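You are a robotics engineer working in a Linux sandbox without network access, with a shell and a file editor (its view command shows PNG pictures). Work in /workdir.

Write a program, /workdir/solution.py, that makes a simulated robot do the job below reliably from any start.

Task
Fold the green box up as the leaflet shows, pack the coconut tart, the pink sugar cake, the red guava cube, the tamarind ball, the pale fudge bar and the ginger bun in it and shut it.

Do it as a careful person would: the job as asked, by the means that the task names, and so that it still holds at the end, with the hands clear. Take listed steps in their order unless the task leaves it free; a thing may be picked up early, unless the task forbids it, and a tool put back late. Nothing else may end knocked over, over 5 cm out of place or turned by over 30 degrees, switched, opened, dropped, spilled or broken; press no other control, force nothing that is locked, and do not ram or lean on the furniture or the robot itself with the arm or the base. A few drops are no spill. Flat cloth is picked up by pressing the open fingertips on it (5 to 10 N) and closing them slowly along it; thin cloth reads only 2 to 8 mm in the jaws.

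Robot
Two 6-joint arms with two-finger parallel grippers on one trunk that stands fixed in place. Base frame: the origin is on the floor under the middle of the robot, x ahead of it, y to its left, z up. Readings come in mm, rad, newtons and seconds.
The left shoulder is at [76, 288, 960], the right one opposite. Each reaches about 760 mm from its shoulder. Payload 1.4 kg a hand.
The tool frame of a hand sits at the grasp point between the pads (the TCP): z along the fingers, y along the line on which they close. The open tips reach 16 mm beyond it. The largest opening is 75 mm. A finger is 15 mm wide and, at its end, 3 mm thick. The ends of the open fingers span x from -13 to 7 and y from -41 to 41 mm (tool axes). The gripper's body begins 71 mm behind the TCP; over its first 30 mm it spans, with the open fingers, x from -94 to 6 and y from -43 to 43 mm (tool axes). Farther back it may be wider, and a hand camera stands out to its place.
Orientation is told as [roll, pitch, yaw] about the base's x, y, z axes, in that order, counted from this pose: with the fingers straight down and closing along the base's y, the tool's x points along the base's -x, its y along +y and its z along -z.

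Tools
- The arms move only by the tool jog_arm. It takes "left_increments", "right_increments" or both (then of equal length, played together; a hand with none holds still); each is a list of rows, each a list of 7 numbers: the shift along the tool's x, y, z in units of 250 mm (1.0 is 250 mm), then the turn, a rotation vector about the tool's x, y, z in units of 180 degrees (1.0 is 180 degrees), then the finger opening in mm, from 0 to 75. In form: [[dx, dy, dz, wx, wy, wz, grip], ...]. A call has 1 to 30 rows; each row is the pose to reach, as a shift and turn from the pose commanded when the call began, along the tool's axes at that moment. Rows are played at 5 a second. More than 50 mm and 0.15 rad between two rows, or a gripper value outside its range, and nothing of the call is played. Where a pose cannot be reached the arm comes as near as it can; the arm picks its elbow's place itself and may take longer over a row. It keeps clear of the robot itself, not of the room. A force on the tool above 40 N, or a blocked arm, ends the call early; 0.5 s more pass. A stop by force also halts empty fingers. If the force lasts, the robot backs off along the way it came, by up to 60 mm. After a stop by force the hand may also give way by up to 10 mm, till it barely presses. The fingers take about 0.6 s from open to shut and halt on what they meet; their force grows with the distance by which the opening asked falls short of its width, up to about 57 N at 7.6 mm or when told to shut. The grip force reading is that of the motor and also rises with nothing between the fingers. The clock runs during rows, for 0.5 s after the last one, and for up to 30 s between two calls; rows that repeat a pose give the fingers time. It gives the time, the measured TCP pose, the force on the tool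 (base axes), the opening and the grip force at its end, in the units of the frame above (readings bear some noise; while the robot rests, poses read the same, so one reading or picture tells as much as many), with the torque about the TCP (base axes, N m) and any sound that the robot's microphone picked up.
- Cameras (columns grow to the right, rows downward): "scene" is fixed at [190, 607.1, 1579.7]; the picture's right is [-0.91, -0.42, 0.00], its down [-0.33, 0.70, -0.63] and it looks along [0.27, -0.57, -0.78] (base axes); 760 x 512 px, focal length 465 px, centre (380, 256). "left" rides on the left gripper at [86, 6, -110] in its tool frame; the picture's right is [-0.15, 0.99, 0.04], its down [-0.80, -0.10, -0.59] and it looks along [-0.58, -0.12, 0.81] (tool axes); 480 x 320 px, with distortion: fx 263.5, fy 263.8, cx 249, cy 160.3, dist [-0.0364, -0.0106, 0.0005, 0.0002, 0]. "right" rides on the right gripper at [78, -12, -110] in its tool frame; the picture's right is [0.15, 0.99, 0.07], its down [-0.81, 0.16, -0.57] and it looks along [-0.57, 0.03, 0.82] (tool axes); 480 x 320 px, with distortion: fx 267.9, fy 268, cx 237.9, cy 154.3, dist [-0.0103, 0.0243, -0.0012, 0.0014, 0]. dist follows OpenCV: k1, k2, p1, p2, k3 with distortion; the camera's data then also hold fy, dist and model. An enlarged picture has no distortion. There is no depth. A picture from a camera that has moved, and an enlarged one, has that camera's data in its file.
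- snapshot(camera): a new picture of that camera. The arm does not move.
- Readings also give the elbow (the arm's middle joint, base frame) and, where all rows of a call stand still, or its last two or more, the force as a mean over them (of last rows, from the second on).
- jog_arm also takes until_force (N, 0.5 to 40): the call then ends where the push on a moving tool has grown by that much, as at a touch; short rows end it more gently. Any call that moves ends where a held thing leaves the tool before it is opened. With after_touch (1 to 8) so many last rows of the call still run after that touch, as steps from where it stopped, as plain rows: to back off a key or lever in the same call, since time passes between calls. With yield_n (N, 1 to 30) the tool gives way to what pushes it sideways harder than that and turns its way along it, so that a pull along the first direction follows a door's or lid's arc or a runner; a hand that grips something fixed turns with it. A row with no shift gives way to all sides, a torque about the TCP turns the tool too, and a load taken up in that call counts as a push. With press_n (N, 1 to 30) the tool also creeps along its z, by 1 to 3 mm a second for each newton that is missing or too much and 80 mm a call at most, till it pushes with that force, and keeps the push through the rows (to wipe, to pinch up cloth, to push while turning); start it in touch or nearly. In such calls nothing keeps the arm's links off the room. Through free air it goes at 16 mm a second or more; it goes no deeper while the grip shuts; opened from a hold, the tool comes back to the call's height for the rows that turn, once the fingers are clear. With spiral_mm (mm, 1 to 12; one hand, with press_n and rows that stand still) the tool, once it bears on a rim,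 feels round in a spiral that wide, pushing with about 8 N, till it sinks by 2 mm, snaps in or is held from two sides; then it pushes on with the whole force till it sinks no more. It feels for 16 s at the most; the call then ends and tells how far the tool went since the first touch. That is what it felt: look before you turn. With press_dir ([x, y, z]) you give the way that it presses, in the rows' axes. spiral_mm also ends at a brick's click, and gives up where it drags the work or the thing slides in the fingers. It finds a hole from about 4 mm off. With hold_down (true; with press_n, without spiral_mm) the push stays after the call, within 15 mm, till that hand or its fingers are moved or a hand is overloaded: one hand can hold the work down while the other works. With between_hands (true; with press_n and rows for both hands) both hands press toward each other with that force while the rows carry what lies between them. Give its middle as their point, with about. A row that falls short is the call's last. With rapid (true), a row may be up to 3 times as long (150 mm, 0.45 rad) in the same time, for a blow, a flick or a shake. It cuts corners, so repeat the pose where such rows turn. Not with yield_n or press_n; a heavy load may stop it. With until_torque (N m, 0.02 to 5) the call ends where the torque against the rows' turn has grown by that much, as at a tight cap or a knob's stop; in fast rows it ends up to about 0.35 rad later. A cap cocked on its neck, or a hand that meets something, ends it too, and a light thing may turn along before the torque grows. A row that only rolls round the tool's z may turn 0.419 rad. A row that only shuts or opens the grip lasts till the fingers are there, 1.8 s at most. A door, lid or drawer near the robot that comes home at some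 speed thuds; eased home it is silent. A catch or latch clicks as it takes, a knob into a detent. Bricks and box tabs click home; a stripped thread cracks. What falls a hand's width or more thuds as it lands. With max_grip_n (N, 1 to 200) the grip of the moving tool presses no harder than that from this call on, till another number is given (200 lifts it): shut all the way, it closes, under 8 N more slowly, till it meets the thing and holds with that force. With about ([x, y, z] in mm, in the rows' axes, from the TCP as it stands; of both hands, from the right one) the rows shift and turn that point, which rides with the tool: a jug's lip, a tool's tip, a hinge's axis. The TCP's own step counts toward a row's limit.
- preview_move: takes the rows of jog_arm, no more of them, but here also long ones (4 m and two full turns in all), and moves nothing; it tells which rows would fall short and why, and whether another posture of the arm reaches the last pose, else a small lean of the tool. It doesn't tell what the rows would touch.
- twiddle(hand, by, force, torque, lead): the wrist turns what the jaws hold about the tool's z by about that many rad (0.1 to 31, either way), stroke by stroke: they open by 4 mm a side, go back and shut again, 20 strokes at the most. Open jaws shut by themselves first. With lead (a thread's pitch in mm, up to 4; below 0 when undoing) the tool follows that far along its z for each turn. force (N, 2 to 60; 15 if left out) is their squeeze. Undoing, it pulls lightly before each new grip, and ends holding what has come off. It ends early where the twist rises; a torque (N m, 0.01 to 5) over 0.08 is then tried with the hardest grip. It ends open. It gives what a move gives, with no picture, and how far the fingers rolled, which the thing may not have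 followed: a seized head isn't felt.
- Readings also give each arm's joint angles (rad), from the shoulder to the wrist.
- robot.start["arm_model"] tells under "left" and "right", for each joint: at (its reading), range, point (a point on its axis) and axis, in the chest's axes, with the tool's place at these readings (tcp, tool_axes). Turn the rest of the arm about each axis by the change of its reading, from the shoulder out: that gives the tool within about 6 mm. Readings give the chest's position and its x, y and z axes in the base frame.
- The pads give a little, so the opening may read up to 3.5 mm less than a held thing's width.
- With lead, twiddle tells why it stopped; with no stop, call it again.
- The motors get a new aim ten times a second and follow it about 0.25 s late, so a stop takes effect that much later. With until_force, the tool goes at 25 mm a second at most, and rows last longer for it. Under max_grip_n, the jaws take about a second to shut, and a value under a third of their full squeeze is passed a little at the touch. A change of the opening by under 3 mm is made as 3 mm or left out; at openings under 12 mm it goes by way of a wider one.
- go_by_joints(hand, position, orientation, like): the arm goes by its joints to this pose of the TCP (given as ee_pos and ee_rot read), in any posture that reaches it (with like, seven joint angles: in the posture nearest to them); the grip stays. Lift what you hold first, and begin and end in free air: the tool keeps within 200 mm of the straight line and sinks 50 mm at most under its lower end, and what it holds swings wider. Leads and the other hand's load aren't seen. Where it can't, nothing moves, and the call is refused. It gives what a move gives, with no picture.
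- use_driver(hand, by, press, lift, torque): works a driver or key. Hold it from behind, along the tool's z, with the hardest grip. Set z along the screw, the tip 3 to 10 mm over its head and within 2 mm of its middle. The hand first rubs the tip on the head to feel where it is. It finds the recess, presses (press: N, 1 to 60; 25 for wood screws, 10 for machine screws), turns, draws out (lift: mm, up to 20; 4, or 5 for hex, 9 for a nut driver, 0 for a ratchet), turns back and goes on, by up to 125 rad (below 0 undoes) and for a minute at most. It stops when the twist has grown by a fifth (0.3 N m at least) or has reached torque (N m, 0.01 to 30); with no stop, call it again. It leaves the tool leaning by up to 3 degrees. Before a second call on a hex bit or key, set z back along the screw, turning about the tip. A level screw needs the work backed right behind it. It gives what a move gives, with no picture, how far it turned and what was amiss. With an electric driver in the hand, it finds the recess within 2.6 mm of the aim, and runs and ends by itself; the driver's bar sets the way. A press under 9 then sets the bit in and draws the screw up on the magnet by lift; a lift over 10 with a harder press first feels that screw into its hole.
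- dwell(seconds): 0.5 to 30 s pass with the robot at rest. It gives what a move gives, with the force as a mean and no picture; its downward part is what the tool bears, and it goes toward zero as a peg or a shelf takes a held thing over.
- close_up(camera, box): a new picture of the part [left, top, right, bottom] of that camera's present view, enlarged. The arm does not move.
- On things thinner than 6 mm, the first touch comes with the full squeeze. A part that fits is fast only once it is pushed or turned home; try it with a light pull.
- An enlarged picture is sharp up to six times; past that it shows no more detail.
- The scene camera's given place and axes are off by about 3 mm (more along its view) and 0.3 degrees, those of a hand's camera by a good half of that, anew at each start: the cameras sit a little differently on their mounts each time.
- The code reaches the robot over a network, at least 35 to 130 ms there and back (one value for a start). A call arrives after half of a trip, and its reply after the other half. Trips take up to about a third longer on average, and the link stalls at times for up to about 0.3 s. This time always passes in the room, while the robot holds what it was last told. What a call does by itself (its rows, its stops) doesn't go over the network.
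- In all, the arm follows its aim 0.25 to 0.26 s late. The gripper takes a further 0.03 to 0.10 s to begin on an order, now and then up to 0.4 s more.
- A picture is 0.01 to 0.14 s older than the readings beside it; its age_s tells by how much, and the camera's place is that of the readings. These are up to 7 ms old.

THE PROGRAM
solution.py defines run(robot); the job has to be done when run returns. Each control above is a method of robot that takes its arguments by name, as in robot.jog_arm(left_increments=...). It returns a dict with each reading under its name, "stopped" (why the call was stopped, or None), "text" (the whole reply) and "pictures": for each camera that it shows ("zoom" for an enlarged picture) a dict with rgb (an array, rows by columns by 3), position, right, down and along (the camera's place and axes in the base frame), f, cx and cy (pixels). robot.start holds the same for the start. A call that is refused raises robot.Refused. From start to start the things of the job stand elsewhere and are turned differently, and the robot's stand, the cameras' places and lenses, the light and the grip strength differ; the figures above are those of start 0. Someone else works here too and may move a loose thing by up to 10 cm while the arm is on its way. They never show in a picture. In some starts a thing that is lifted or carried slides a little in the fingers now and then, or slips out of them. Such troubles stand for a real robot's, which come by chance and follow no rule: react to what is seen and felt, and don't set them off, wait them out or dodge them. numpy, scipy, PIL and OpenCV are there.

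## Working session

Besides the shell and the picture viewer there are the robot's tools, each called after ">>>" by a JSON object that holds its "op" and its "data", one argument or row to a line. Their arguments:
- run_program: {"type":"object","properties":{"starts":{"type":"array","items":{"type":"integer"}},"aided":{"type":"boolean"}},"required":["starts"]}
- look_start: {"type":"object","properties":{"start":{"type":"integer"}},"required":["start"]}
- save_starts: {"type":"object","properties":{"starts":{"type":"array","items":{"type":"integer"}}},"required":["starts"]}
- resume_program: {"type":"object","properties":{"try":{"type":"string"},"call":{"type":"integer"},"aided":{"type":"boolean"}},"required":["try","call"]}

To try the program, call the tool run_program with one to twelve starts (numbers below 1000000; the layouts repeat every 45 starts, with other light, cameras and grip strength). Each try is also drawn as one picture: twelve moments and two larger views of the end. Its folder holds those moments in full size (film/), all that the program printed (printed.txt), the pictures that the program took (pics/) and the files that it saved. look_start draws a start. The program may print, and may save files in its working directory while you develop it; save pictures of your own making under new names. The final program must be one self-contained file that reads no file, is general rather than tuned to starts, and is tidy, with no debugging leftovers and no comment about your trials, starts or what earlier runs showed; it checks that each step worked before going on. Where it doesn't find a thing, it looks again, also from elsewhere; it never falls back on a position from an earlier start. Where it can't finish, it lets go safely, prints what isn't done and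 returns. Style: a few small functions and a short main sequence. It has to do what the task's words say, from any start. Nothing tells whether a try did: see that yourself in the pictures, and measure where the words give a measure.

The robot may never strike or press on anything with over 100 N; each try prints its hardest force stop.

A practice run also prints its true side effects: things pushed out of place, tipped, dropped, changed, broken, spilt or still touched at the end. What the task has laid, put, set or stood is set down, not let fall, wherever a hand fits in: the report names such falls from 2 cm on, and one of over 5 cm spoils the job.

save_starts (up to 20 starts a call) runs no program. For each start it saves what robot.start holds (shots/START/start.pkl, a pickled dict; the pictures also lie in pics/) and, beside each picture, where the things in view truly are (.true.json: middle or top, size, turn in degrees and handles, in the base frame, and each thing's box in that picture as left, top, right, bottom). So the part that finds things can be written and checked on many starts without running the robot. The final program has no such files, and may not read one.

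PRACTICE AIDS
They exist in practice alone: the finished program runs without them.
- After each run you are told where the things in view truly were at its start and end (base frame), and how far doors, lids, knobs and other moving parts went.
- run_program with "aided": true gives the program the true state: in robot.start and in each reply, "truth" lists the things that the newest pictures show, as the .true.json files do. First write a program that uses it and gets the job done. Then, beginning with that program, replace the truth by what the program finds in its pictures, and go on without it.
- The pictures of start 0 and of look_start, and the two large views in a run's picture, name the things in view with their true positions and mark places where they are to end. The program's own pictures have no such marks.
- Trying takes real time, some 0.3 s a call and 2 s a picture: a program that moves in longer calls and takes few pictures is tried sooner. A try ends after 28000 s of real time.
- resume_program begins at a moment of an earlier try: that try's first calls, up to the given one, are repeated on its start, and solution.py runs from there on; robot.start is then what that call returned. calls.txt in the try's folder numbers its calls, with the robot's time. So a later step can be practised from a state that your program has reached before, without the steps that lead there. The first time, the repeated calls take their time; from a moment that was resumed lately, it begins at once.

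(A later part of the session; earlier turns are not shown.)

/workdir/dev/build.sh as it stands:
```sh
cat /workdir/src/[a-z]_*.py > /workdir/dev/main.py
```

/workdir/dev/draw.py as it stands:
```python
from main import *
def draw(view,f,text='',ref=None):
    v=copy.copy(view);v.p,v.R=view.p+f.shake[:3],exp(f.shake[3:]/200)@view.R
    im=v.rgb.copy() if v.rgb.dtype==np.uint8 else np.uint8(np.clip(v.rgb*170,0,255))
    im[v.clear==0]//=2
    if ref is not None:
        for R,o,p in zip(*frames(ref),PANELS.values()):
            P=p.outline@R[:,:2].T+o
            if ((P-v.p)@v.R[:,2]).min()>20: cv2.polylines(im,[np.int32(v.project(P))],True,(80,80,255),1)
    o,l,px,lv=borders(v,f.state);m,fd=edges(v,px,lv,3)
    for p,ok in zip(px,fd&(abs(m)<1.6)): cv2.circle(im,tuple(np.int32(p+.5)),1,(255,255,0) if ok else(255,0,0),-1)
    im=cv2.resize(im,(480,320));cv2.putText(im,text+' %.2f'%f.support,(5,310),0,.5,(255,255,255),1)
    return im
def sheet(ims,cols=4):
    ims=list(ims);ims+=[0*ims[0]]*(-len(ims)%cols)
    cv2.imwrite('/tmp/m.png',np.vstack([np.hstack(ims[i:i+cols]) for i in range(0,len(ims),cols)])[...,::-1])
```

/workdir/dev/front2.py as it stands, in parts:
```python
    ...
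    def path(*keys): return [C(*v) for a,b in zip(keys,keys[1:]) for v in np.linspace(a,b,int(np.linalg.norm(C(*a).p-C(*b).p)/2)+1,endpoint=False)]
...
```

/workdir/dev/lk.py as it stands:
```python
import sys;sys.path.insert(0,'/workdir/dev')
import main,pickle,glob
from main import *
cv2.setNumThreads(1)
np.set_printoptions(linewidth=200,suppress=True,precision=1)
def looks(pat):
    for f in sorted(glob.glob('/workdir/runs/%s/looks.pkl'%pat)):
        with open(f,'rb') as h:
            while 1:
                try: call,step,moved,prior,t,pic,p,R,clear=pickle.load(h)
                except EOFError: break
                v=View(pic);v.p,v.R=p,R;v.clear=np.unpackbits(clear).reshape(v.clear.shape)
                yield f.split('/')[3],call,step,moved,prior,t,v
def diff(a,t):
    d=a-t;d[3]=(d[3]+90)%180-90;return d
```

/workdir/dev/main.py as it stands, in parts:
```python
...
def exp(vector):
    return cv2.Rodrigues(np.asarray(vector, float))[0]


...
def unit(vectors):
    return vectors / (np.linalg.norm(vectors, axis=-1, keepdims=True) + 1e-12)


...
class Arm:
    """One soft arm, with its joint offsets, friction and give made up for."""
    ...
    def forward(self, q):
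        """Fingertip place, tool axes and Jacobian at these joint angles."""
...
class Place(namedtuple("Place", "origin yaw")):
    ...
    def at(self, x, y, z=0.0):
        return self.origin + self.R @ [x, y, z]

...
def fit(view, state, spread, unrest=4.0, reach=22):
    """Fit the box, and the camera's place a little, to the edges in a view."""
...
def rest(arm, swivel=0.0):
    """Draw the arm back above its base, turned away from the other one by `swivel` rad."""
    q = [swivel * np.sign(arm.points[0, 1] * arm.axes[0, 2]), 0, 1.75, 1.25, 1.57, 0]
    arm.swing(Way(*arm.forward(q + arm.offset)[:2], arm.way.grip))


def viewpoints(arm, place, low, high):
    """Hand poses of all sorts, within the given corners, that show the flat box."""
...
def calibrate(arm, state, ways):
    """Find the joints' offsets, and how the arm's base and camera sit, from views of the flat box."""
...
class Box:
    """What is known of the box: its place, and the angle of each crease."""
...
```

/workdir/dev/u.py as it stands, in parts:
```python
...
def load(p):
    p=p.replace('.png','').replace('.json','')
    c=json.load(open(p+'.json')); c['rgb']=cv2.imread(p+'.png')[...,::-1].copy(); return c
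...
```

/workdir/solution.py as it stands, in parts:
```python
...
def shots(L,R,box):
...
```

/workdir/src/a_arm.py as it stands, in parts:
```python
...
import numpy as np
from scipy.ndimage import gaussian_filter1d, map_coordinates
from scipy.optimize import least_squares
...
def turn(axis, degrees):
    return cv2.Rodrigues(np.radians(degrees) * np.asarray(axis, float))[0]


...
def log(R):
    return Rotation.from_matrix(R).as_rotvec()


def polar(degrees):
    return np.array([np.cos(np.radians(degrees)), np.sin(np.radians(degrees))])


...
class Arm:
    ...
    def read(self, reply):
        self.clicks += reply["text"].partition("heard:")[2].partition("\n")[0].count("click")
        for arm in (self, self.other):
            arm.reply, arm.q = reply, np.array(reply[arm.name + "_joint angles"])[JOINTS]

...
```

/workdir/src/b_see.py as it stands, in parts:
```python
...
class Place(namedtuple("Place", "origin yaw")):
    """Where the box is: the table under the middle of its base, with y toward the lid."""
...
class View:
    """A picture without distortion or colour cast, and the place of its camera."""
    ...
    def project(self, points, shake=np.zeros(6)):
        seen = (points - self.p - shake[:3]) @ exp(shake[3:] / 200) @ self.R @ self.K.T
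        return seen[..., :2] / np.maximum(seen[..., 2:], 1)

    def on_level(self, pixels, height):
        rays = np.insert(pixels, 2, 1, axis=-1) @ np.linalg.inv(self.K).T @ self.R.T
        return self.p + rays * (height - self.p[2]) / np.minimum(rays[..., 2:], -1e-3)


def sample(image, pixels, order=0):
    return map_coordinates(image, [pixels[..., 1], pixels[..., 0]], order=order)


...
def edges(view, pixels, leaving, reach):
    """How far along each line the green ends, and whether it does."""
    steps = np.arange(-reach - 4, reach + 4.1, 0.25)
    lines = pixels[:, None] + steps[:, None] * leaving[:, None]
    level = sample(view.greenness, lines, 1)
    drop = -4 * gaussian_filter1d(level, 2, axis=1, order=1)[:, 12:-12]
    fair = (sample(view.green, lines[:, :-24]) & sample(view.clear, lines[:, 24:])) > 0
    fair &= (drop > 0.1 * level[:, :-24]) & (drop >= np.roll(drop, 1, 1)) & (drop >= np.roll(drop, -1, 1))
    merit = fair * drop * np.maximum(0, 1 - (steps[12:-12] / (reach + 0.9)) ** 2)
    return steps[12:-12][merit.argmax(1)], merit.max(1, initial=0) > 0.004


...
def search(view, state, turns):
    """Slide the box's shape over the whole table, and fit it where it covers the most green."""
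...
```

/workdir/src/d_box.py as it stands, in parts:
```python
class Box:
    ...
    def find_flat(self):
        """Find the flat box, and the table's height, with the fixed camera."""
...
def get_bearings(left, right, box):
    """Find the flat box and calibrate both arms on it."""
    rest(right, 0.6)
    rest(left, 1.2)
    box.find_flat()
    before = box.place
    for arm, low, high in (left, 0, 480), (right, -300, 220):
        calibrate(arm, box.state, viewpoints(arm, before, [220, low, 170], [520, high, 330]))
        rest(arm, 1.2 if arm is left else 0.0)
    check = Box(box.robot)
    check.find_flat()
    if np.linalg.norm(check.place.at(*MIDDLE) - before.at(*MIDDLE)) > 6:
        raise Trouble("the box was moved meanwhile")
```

View /tmp/m.png

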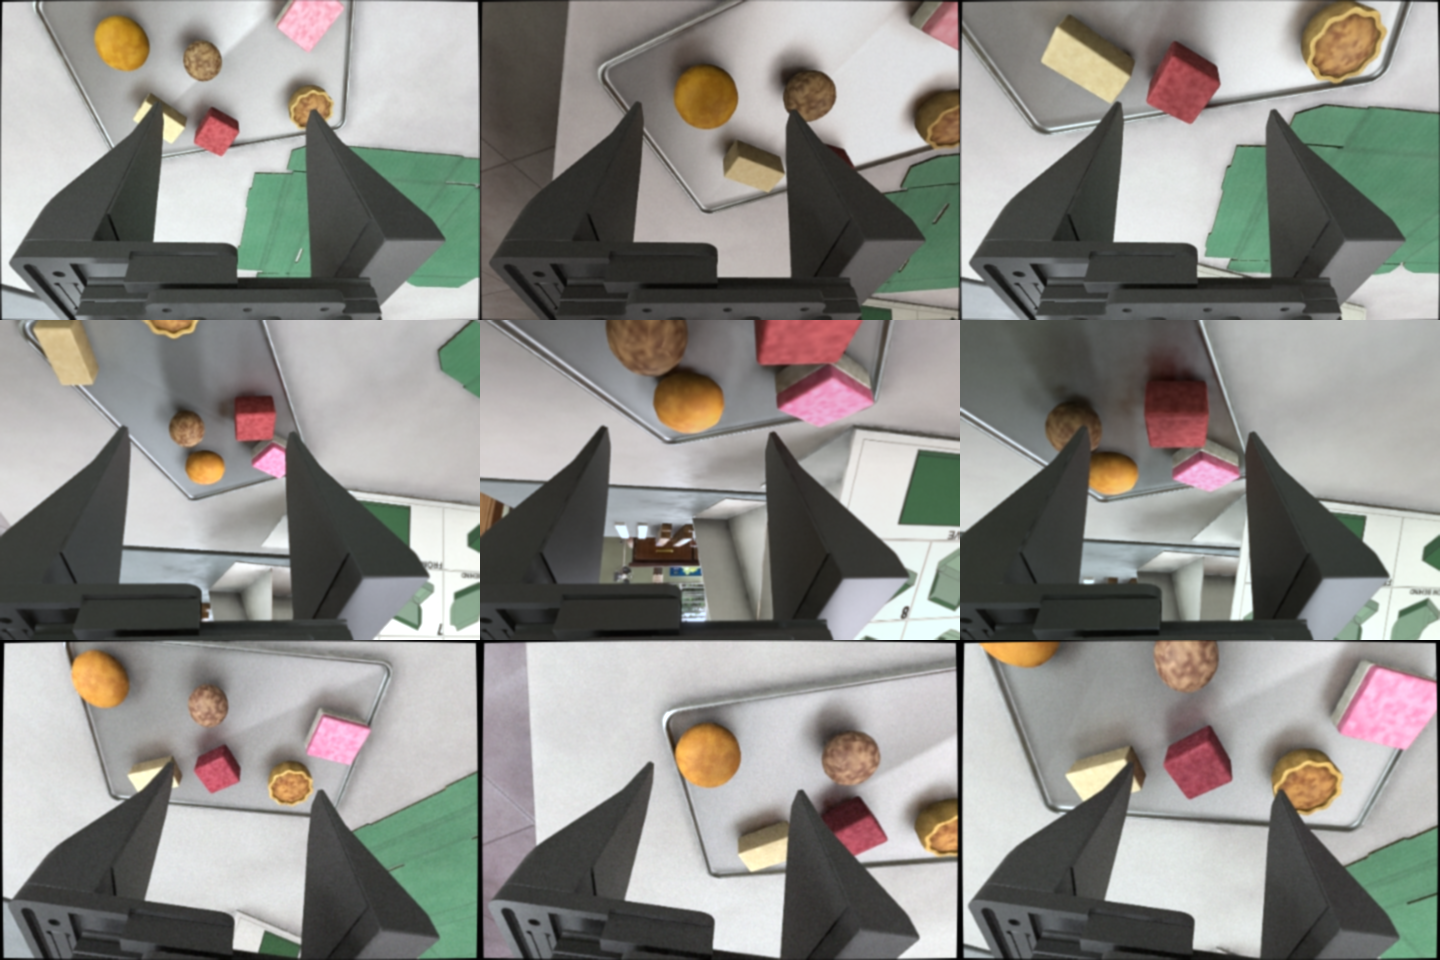

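```bash
cd /workdir && ls runs/117_start1/pics; cat > /tmp/s.py <<'E'
import sys,json;sys.path.insert(0,'/workdir/dev')
from lk import *
from draw import *
f=sorted(glob.glob('/workdir/runs/117_start1/pics/*scene.png'))[-1]
pic=json.load(open(f[:-3]+'json'));pic['rgb']=cv2.imread(f)[...,::-1]
v=View(pic);b=Box(None);r=search(v,b.state,np.arange(0,360,4));s=fit(v,r,np.r_[30,30,20,10,np.zeros(15)],unrest=.001,reach=10);print(r[:4],s.state[:4],s.support)
sheet([draw(v,s),cv2.resize(np.dstack([v.green*255]*3),(480,320))],2)
E
python3 /tmp/s.py
```

```text
000_left.json
000_left.png
000_right.json
000_right.png
000_scene.json
000_scene.png
004_scene.json
004_scene.png
[136. 660. 740. 124.] [136. 660. 740. 124.] 0.0
```

View /tmp/m.png

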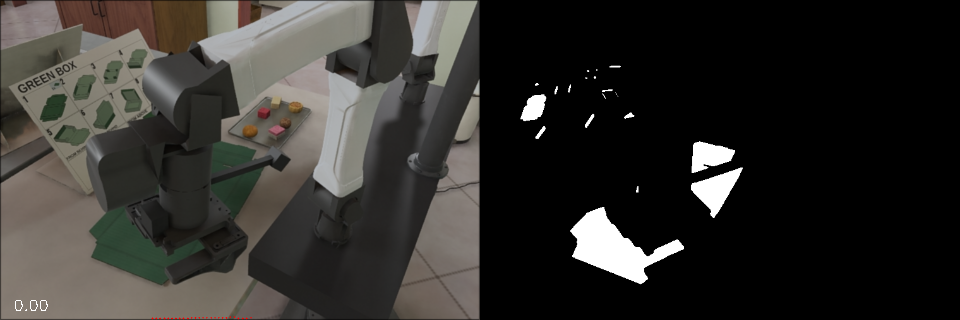

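```bash
cd /workdir && cat > /tmp/s.py <<'E'
import sys,json;sys.path.insert(0,'/workdir/dev')
from lk import *
class Rb: pass
def skeleton(a,q):
    R,sh,pts=np.eye(3),0*Z,[]
    for ax,pt,an in zip(a.axes,a.points,q-a.zero):
        pts.append(R@pt+sh);st=exp(ax*an);sh,R=sh+R@(pt-st@pt),R@st
    p,R,_=a.forward(q);pts+=[p,p+R@a.eye]
    return np.vstack([np.linspace(u,v,6) for u,v in zip(pts[1:],pts[2:])])
for s in range(20):
    r=Rb();r.start=pickle.load(open(f'/workdir/shots/{s}/start.pkl','rb'));a=Arm(r,'left');v=View(r.start['pictures']['scene'])
    T={t['name']:t for t in json.load(open(f'/workdir/shots/{s}/pics/000_scene.true.json'))['things']}
    for c in('left','right'): T.update({t['name']:t for t in json.load(open(f'/workdir/shots/{s}/pics/000_{c}.true.json'))['things']})
    b=T['green box'];P=Place(np.array(b['centre']),b['yaw']);pts=np.array([P.at(x,y) for x in np.linspace(-140,140,6) for y in np.linspace(-170,300,9)]);rays=unit(pts-v.p)
    o=[]
    for sw in(-1.3,-.8,1.2,1.6,2.0,2.4):
        k=skeleton(a,np.array([sw*np.sign(a.axes[0,2]),0,1.75,1.25,1.57,0]))-v.p
        o.append(np.linalg.norm(np.cross(k[:,None],rays),axis=2).min())
    print(s,v.p.round(),np.round(o))
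print(a.range.T,a.forward(np.array([0,0,1.75,1.25,1.57,0]))[0])
E
python3 /tmp/s.py
```

```text
0 [ 190.  607. 1580.] [164.  52.  54. 140. 164. 171.]
1 [ -51.  794. 1407.] [132. 122.   1.   6. 115. 136.]
2 [ 286.  500. 1587.] [174.  73. 145. 174. 182. 189.]
3 [-116. 1039. 1499.] [76. 67.  3.  4. 75. 82.]
4 [ 183.  820. 1363.] [144.  94.   3.  89. 138. 145.]
5 [  96.  839. 1346.] [219. 153.   9. 112. 215. 222.]
6 [-285. 1066. 1564.] [ 97.  87.   4.   2.  60. 100.]
7 [ 259.  845. 1443.] [ 94.  86.  41. 101. 109. 115.]
8 [ 123.  518. 1697.] [111.  11.  94. 136. 143. 148.]
9 [  90.  569. 1543.] [100.   5.  13.  75. 114. 121.]
10 [ 106.  491. 1564.] [74. 17. 39. 67. 81. 88.]
11 [ 412.  579. 1489.] [200.  90. 269. 307. 314. 320.]
12 [ 320.  583. 1565.] [186. 107. 145. 183. 191. 198.]
13 [  50.  658. 1549.] [125. 106.   2.  29. 111. 119.]
14 [ 274.  986. 1389.] [246. 223. 125. 233. 250. 257.]
15 [  57.  785. 1390.] [120. 110.   5.  56. 123. 130.]
16 [ 197.  163. 1827.] [132.   2. 153. 161. 168. 174.]
17 [ 177. 1084. 1786.] [237. 177.  96. 205. 245. 252.]
18 [  75.  856. 1351.] [232. 213.  16. 103. 210. 227.]
19 [ 182.  827. 1417.] [211. 136.  57. 171. 217. 224.]
[[-2.6 -1.5  0.  -1.5  0.  -2.1]
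 [ 3.   2.1  3.1  1.5  3.1  2.1]] [323.4 299.9 979.3]
```

```bash
cd /workdir && cat > /tmp/s.py <<'E'
import sys,json;sys.path.insert(0,'/workdir/dev')
from lk import *
from draw import *
ims=[];names=set()
for s in range(20):
    st=pickle.load(open(f'/workdir/shots/{s}/start.pkl','rb'));T={};best=None
    for c in('scene','left','right'):
        t={t['name']:t for t in json.load(open(f'/workdir/shots/{s}/pics/000_{c}.true.json'))['things']};T.update(t)
    names|={n for n in T if 'green' not in n}
    c=np.array(T['baking tray']['centre']) if 'baking tray' in T else np.array([450,-120,740])
    v=View(st['pictures']['right']);u=v.project(c)
    if not(60<u[0]<440 and 0<u[1]<130): v=View(st['pictures']['scene']);u=v.project(c)
    h=230*v.K[0,0]/np.linalg.norm(c-v.p)
    ims.append(cv2.resize(cv2.getRectSubPix(np.uint8(np.clip(v.rgb*220,0,255)),(int(2*h),int(1.4*h)),tuple(map(float,u))),(260,182)))
sheet(ims,5);print(names)
out=pickle.load(open(f'/workdir/runs/117_start8/shots.pkl','rb'))
print([(o[0][:4],(o[2]-out[1]).round()) for o in out[0]],out[4]['baking tray'])
E
python3 /tmp/s.py
```

```text
{'ginger bun', 'pale fudge bar', 'red guava cube', 'baking tray', 'tamarind ball', 'coconut tart', 'pink sugar cake'}Traceback (most recent call last):
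  File "/tmp/s.py", line 17, in <module>
    print([(o[0][:4],(o[2]-out[1]).round()) for o in out[0]],out[4]['baking tray'])
                                                             ~~~~~~^^^^^^^^^^^^^^^
KeyError: 'baking tray'
```

View /tmp/m.png

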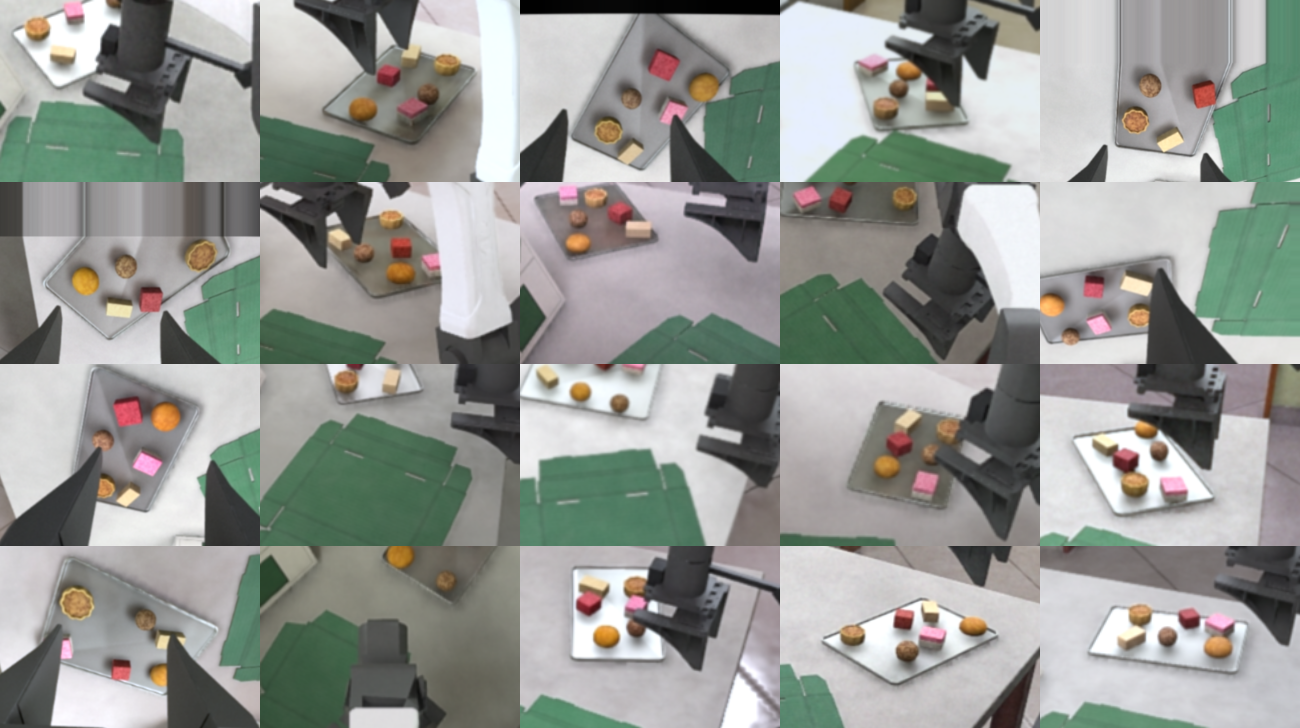

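```bash
cd /workdir && python3 - <<'E'
s=open('src/d_box.py').read()
a=s.index("    rest(right, 0.6)");b=s.index("    check = Box")
s=s[:a]+'''    rest(right, 0.6)
    rest(left, -1.3)
    box.find_flat()
    before = box.place
    rest(left, 1.2)
    for arm, low, high, swivel in (right, -300, 220, 0.6), (left, 0, 480, -1.3):
        calibrate(arm, box.state, viewpoints(arm, before, [220, low, 170], [520, high, 330]))
        rest(arm, swivel)
'''+s[b:]
open('src/d_box.py','w').write(s)
E
cat > src/f_pack.py <<'E'


# ---------------------------------------------------------------- packing

# Tint is log(red / green), log(green / blue). Size and middle are those of the coloured part.
Kind = namedtuple("Kind", "tint size middle round")
KINDS = {"coconut tart": Kind((0.38, 0.62), (45, 45, 20), 10, True),
         "pink sugar cake": Kind((0.45, -0.28), (41, 35, 10), 18, False),
         "red guava cube": Kind((1.0, -0.1), (34, 32, 24), 12, False),
         "tamarind ball": Kind((0.3, 0.3), (36, 36, 27), 13, True),
         "pale fudge bar": Kind((0.12, 0.35), (46, 26, 21), 10, False),
         "ginger bun": Kind((0.42, 1.0), (48, 48, 23), 11, True)}
Sweet = namedtuple("Sweet", "name p yaw whole")
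FLOOR = 3.5


def tints(view):
    """Each pixel's tint, and whether it is as warm as a sweet's."""
    red, green, blue = np.log(np.moveaxis(view.rgb, 2, 0))
    warm = (red - np.minimum(green, blue) > 0.27) & (red > green) & (red > -2)
    return np.dstack([red - green, green - blue]), cv2.morphologyEx(np.uint8(warm), cv2.MORPH_CLOSE, np.ones((3, 3)))


def sweets_in(view, table):
    """The sweets in a view. A whole one shows all of its outline, and nothing more."""
    tint, warm = tints(view)
    grid = np.moveaxis(np.mgrid[180:840:1.5, -500:400:1.5], 0, -1)
    pixels = view.project(np.insert(grid, 2, table + FLOOR + 12, axis=2))
    clear = sample(view.clear, pixels) > 0
    chart = ndimage.binary_fill_holes(sample(warm, pixels) & clear)
    cores, count = ndimage.label(ndimage.distance_transform_edt(chart) > 7, np.ones((3, 3)))
    gap, nearest = ndimage.distance_transform_edt(cores == 0, return_indices=True)
    blobs = cores[tuple(nearest)] * chart * (gap < 14)
    for blob in (blobs == label + 1 for label in range(count)):
        spots = pixels[blob]
        colour = np.median(tint[tuple(np.int32(spots).T[::-1])], axis=0)
        misfit, name, p, yaw = min(matched(view, spots, colour, name, table) for name in KINDS)
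        if misfit < 25:
            yield Sweet(name, p, yaw, misfit < 7 and clear[ndimage.binary_dilation(blob)].all())


def matched(view, spots, colour, name, table):
    """How badly a blob fits a kind of sweet, with the place and turn that fit best."""
    kind, directions = KINDS[name], polar(np.arange(0, 180, 10))
    points = view.on_level(spots, table + FLOOR + kind.middle)
    p, yaws = points.mean(0), np.arange(0, 1 if kind.round else 180, 4)
    shape = np.array(list(itertools.product(np.linspace(-1, 1, 6 if kind.round else 2), repeat=3)))
    shape = (unit(shape) if kind.round else shape) * kind.size / 2
    shadows = np.array([view.on_level(view.project(p + shape @ turn(Z, yaw).T), p[2]) for yaw in yaws])
    excess = np.ptp(points[:, :2] @ directions, axis=0) - np.ptp(shadows[..., :2] @ directions, axis=1)
    misfits = excess.std(1) + 0.4 * np.abs(excess.mean(1))
    hue = np.log(complex(*colour) / complex(*kind.tint))
    return misfits.min() + np.hypot(3 * hue.real, 10 * hue.imag), name, p, yaws[misfits.argmin()]
E
sed -i 's/^from scipy.ndimage import gaussian_filter1d, map_coordinates/from scipy import ndimage/' src/a_arm.py; sed -i 's/ map_coordinates(/ ndimage.map_coordinates(/;s/ gaussian_filter1d(/ ndimage.gaussian_filter1d(/' src/b_see.py; sh dev/build.sh
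cat > dev/t9.py <<'E'
from lk import *
import time
_m=main.matched;rec=[]
def m(v,s,c,n,t):
    r=_m(v,s,c,n,t);rec.append((r[0],n,c));return r
main.matched=m
for f in sorted(glob.glob('/workdir/runs/%s/shots.pkl'%sys.argv[1])):
    out,fr,st,scene,T=pickle.load(open(f,'rb'));res={};print(f,fr)
    for o in out: T.update({t['name']:t for t in o[5] if t['name'] not in T})
    for tag,pic,p,R,cl,tr in out:
        T.update({t['name']:t for t in tr})
        v=View(pic);v.p,v.R=p,R;v.clear=np.unpackbits(cl).reshape(v.clear.shape);t0=time.time()
        for s in sweets_in(v,st[2]):
            n=min((n for n in KINDS if n in T),key=lambda n:np.linalg.norm(T[n]['centre']+fr-s.p));b=min(rec[-6:])
            res.setdefault(n,[]).append((*(s.p-T[n]['centre']-fr)[:2],0 if KINDS[n].round else(s.yaw-T[n]['yaw']+45)%90-45,b[0],s.name==n,s.whole,*b[2]*100))
    for n,r in res.items():
        r=np.array(r);w=r[r[:,5]>0];print(n[:9],len(r),len(w),'wrong',(r[:,4]==0).sum(),(w[:,4]==0).sum(),*((w[:,:4].min(0),w[:,:4].max(0)) if len(w) else [r[:,3]]),np.median(r[:,6:],0).round())
print(time.time()-t0)
E
cd dev; python3 t9.py '117_*'
```

```text
/workdir/runs/117_start14/shots.pkl [-1.1  7.1 -0.9]
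pink suga 5 2 wrong 0 0 [-2.  -4.9  3.   3.3] [-1.6 -2.2  3.   4.2] [ 40. -19.]
tamarind  5 2 wrong 0 0 [-0.2 -3.7  0.   3.3] [ 0.2 -3.3  0.   3.4] [25. 20.]
coconut t 5 1 wrong 4 1 [ 0.7 -0.5  0.   6.9] [ 0.7 -0.5  0.   6.9] [28. 50.]
ginger bu 3 3 wrong 1 1 [-5.  -3.7  0.   3.1] [-2.1 -2.3  0.   4.1] [33. 67.]
red guava 6 5 wrong 0 0 [-2.8 -6.7  0.   3.8] [3.5 7.3 2.  5.1] [ 77. -15.]
pale fudg 3 0 wrong 3 0 [8.2 8.6 8.9] [11. 24.]
/workdir/runs/117_start5/shots.pkl [-3.3  0.3 -1.3]
tamarind  4 2 wrong 0 0 [-5.4 -0.7  0.   3.8] [-4.5 -0.5  0.   4.3] [21. 35.]
ginger bu 3 2 wrong 0 0 [-7.3 -1.1  0.   3. ] [-5.8  0.2  0.   3.9] [ 31. 109.]
red guava 6 3 wrong 1 0 [-4.9 -0.2  1.   2.9] [-4.5  1.   1.   3.5] [72. -3.]
coconut t 5 2 wrong 4 1 [-4.2  3.9  0.   4.1] [-2.8  4.2  0.   6.9] [25. 45.]
pale fudg 5 1 wrong 2 0 [-4.2 -0.8  1.   4.1] [-4.2 -0.8  1.   4.1] [11. 28.]
pink suga 2 1 wrong 0 0 [-3.6  3.3 -2.   6.3] [-3.6  3.3 -2.   6.3] [36. -8.]
/workdir/runs/117_start8/shots.pkl [4.7 1.9 2. ]
pale fudg 2 1 wrong 0 0 [ 6.2 -2.7  9.   5.2] [ 6.2 -2.7  9.   5.2] [11. 29.]
red guava 5 1 wrong 1 0 [5.1 3.7 6.  6.7] [5.1 3.7 6.  6.7] [73. -1.]
tamarind  4 2 wrong 0 0 [ 0.6 -0.1  0.   3.8] [ 5.5 -0.1  0.   5.5] [27. 34.]
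pink suga 6 2 wrong 1 0 [-0.4 -2.5  2.   5.7] [3.2 0.9 2.  6.5] [ 44. -21.]
ginger bu 6 1 wrong 1 0 [-3.3 -1.3  0.   4.4] [-3.3 -1.3  0.   4.4] [35. 75.]
coconut t 2 1 wrong 1 1 [ 4.4 -1.9  0.   5.1] [ 4.4 -1.9  0.   5.1] [30. 50.]
0.06152772903442383
```

```bash
cd /workdir && sed -i 's/(0.38, 0.62)/(0.28, 0.5)/;s/(0.45, -0.28)/(0.4, -0.17)/;s/(1.0, -0.1)/(0.75, -0.06)/;s/(0.3, 0.3)/(0.25, 0.3)/;s/(0.12, 0.35)/(0.11, 0.28)/;s/(0.42, 1.0)/(0.33, 0.85)/;s/> 0.27) & (red > green)/> 0.21) \& (red > green)/' src/f_pack.py; sh dev/build.sh; cat > /tmp/s.py <<'E'
import sys,json;sys.path.insert(0,'/workdir/dev')
from lk import *
from draw import *
ims=[]
for s in range(20):
  st=pickle.load(open(f'/workdir/shots/{s}/start.pkl','rb'))
  for c in('right','left'):
    T={t['name']:t for t in json.load(open(f'/workdir/shots/{s}/pics/000_{c}.true.json'))['things'] if t['name'] in KINDS}
    if len(T)<3: continue
    v=View(st['pictures'][c]);t,w=tints(v);im=np.uint8(np.clip(v.rgb*200,0,255));cv2.drawContours(im,cv2.findContours(w,1,1)[0],-1,(0,0,255),1);ims.append(cv2.resize(im[:240],(360,180)))
    o=[]
    for n in('pale fudge bar','tamarind ball','pink sugar cake'):
        if n in T:
            b=T[n]['box'];k=t[b[1]:b[3],b[0]:b[2]][w[b[1]:b[3],b[0]:b[2]]>0];o.append((n[:2],*np.int32(np.median(k,0)*100).tolist()) if len(k) else n)
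    print(s,c[0],np.int32(100*np.median(t[(v.green==0)&(v.rgb.min(2)>.4)],0)),*o,end=' | ')
sheet(ims[:16],4)
E
python3 /tmp/s.py
```

```text
Traceback (most recent call last):
  File "/tmp/s.py", line 14, in <module>
    b=T[n]['box'];k=t[b[1]:b[3],b[0]:b[2]][w[b[1]:b[3],b[0]:b[2]]>0];o.append((n[:2],*np.int32(np.median(k,0)*100).tolist()) if len(k) else n)
      ~~~~^^^^^^^
KeyError: 'box'
```

View /tmp/m.png

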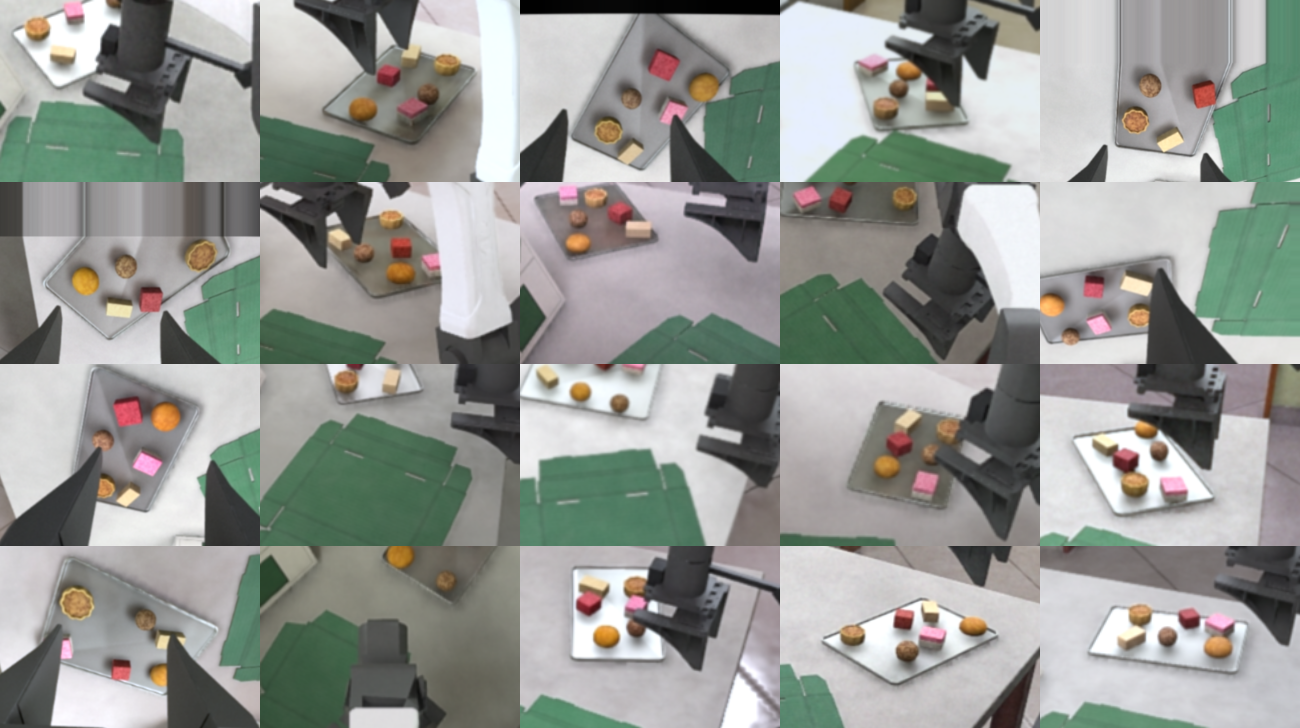

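```bash
cd /workdir && sed -i "s/if t\['name'\] in KINDS}/if t['name'] in KINDS and 'box' in t}/" /tmp/s.py && python3 /tmp/s.py
```

```text
0 r [7 0] ('pa', 10, 21) | 0 l [0 0] ('ta', 28, 24) ('pi', 47, -24) | 1 r [3 0] ('pa', 7, 27) | 1 l [2 4] ('pa', 8, 24) ('ta', 29, 27) ('pi', 58, -15) | 2 r [0 0] ('pa', 10, 20) ('ta', 20, 23) ('pi', 41, -15) | 2 l [1 0] ('pa', 9, 20) ('ta', 23, 23) ('pi', 38, -13) | 3 r [0 0] ('pa', 7, 24) ('ta', 24, 37) ('pi', 30, -10) | 3 l [0 0] ('pa', 13, 46) ('ta', 16, 43) | 4 r [0 0] ('pa', 10, 26) ('ta', 25, 27) | 4 l [0 0] ('pa', 10, 21) ('ta', 26, 21) ('pi', 41, -16) | 5 r [0 0] ('pa', 4, 23) ('ta', 20, 31) | 5 l [1 0] ('pa', 16, 20) tamarind ball pink sugar cake | 6 r [0 0] ('ta', 28, 22) ('pi', 47, -18) | 6 l [ 4 -1] ('pa', 13, 17) ('ta', 28, 22) pink sugar cake | 7 r [0 0] ('pa', 12, 20) ('ta', 28, 32) ('pi', 47, -22) | 7 l [0 0] ('pa', 11, 15) ('pi', 28, 2) | 8 r [0 0] ('ta', 20, 21) ('pi', 44, -13) | 8 l [0 0] ('pa', 7, 23) ('pi', 38, -15) | 9 r [0 0] ('pa', 8, 16) ('ta', 25, 23) ('pi', 36, -16) | 9 l [0 0] ('pa', 9, 19) | 10 r [0 0] ('pa', 11, 22) ('ta', 29, 21) ('pi', 47, -26) | 10 l [0 0] ('ta', 27, 21) ('pi', 38, -19) | 11 r [0 0] ('pa', 11, 21) ('ta', 24, 23) ('pi', 50, -28) | 11 l [0 2] ('pa', 11, 21) tamarind ball ('pi', 50, -25) | 13 r [0 1] ('pa', 9, 21) ('ta', 25, 30) ('pi', 45, -16) | 14 r [ 3 -4] ('ta', 24, 19) ('pi', 38, -20) | 14 l [5 2] ('pa', 12, 25) ('ta', 34, 33) ('pi', 50, -15) | 15 r [0 0] ('pa', 7, 25) ('ta', 20, 30) ('pi', 34, -17) | 15 l [1 0] ('pa', 8, 29) ('ta', 21, 32) pink sugar cake | 16 r [2 1] ('ta', 28, 29) | 16 l [0 1] ('pa', 17, 14) ('ta', 21, 32) ('pi', 24, -14) | 17 r [ 2 -1] ('ta', 25, 23) pink sugar cake | 17 l [0 0] ('pa', 8, 21) ('ta', 25, 22) ('pi', 36, -18) | 18 r [0 0] ('pa', 8, 24) ('ta', 28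, 35) ('pi', 51, -23) | 18 l [0 0] ('pa', 6, 19) ('ta', 26, 29) ('pi', 40, -20) | 19 r [0 0] ('pa', 12, 22) ('ta', 29, 23) ('pi', 48, -22) | 19 l [0 0] ('pa', 12, 20) ('pi', 45, -18) | 
```

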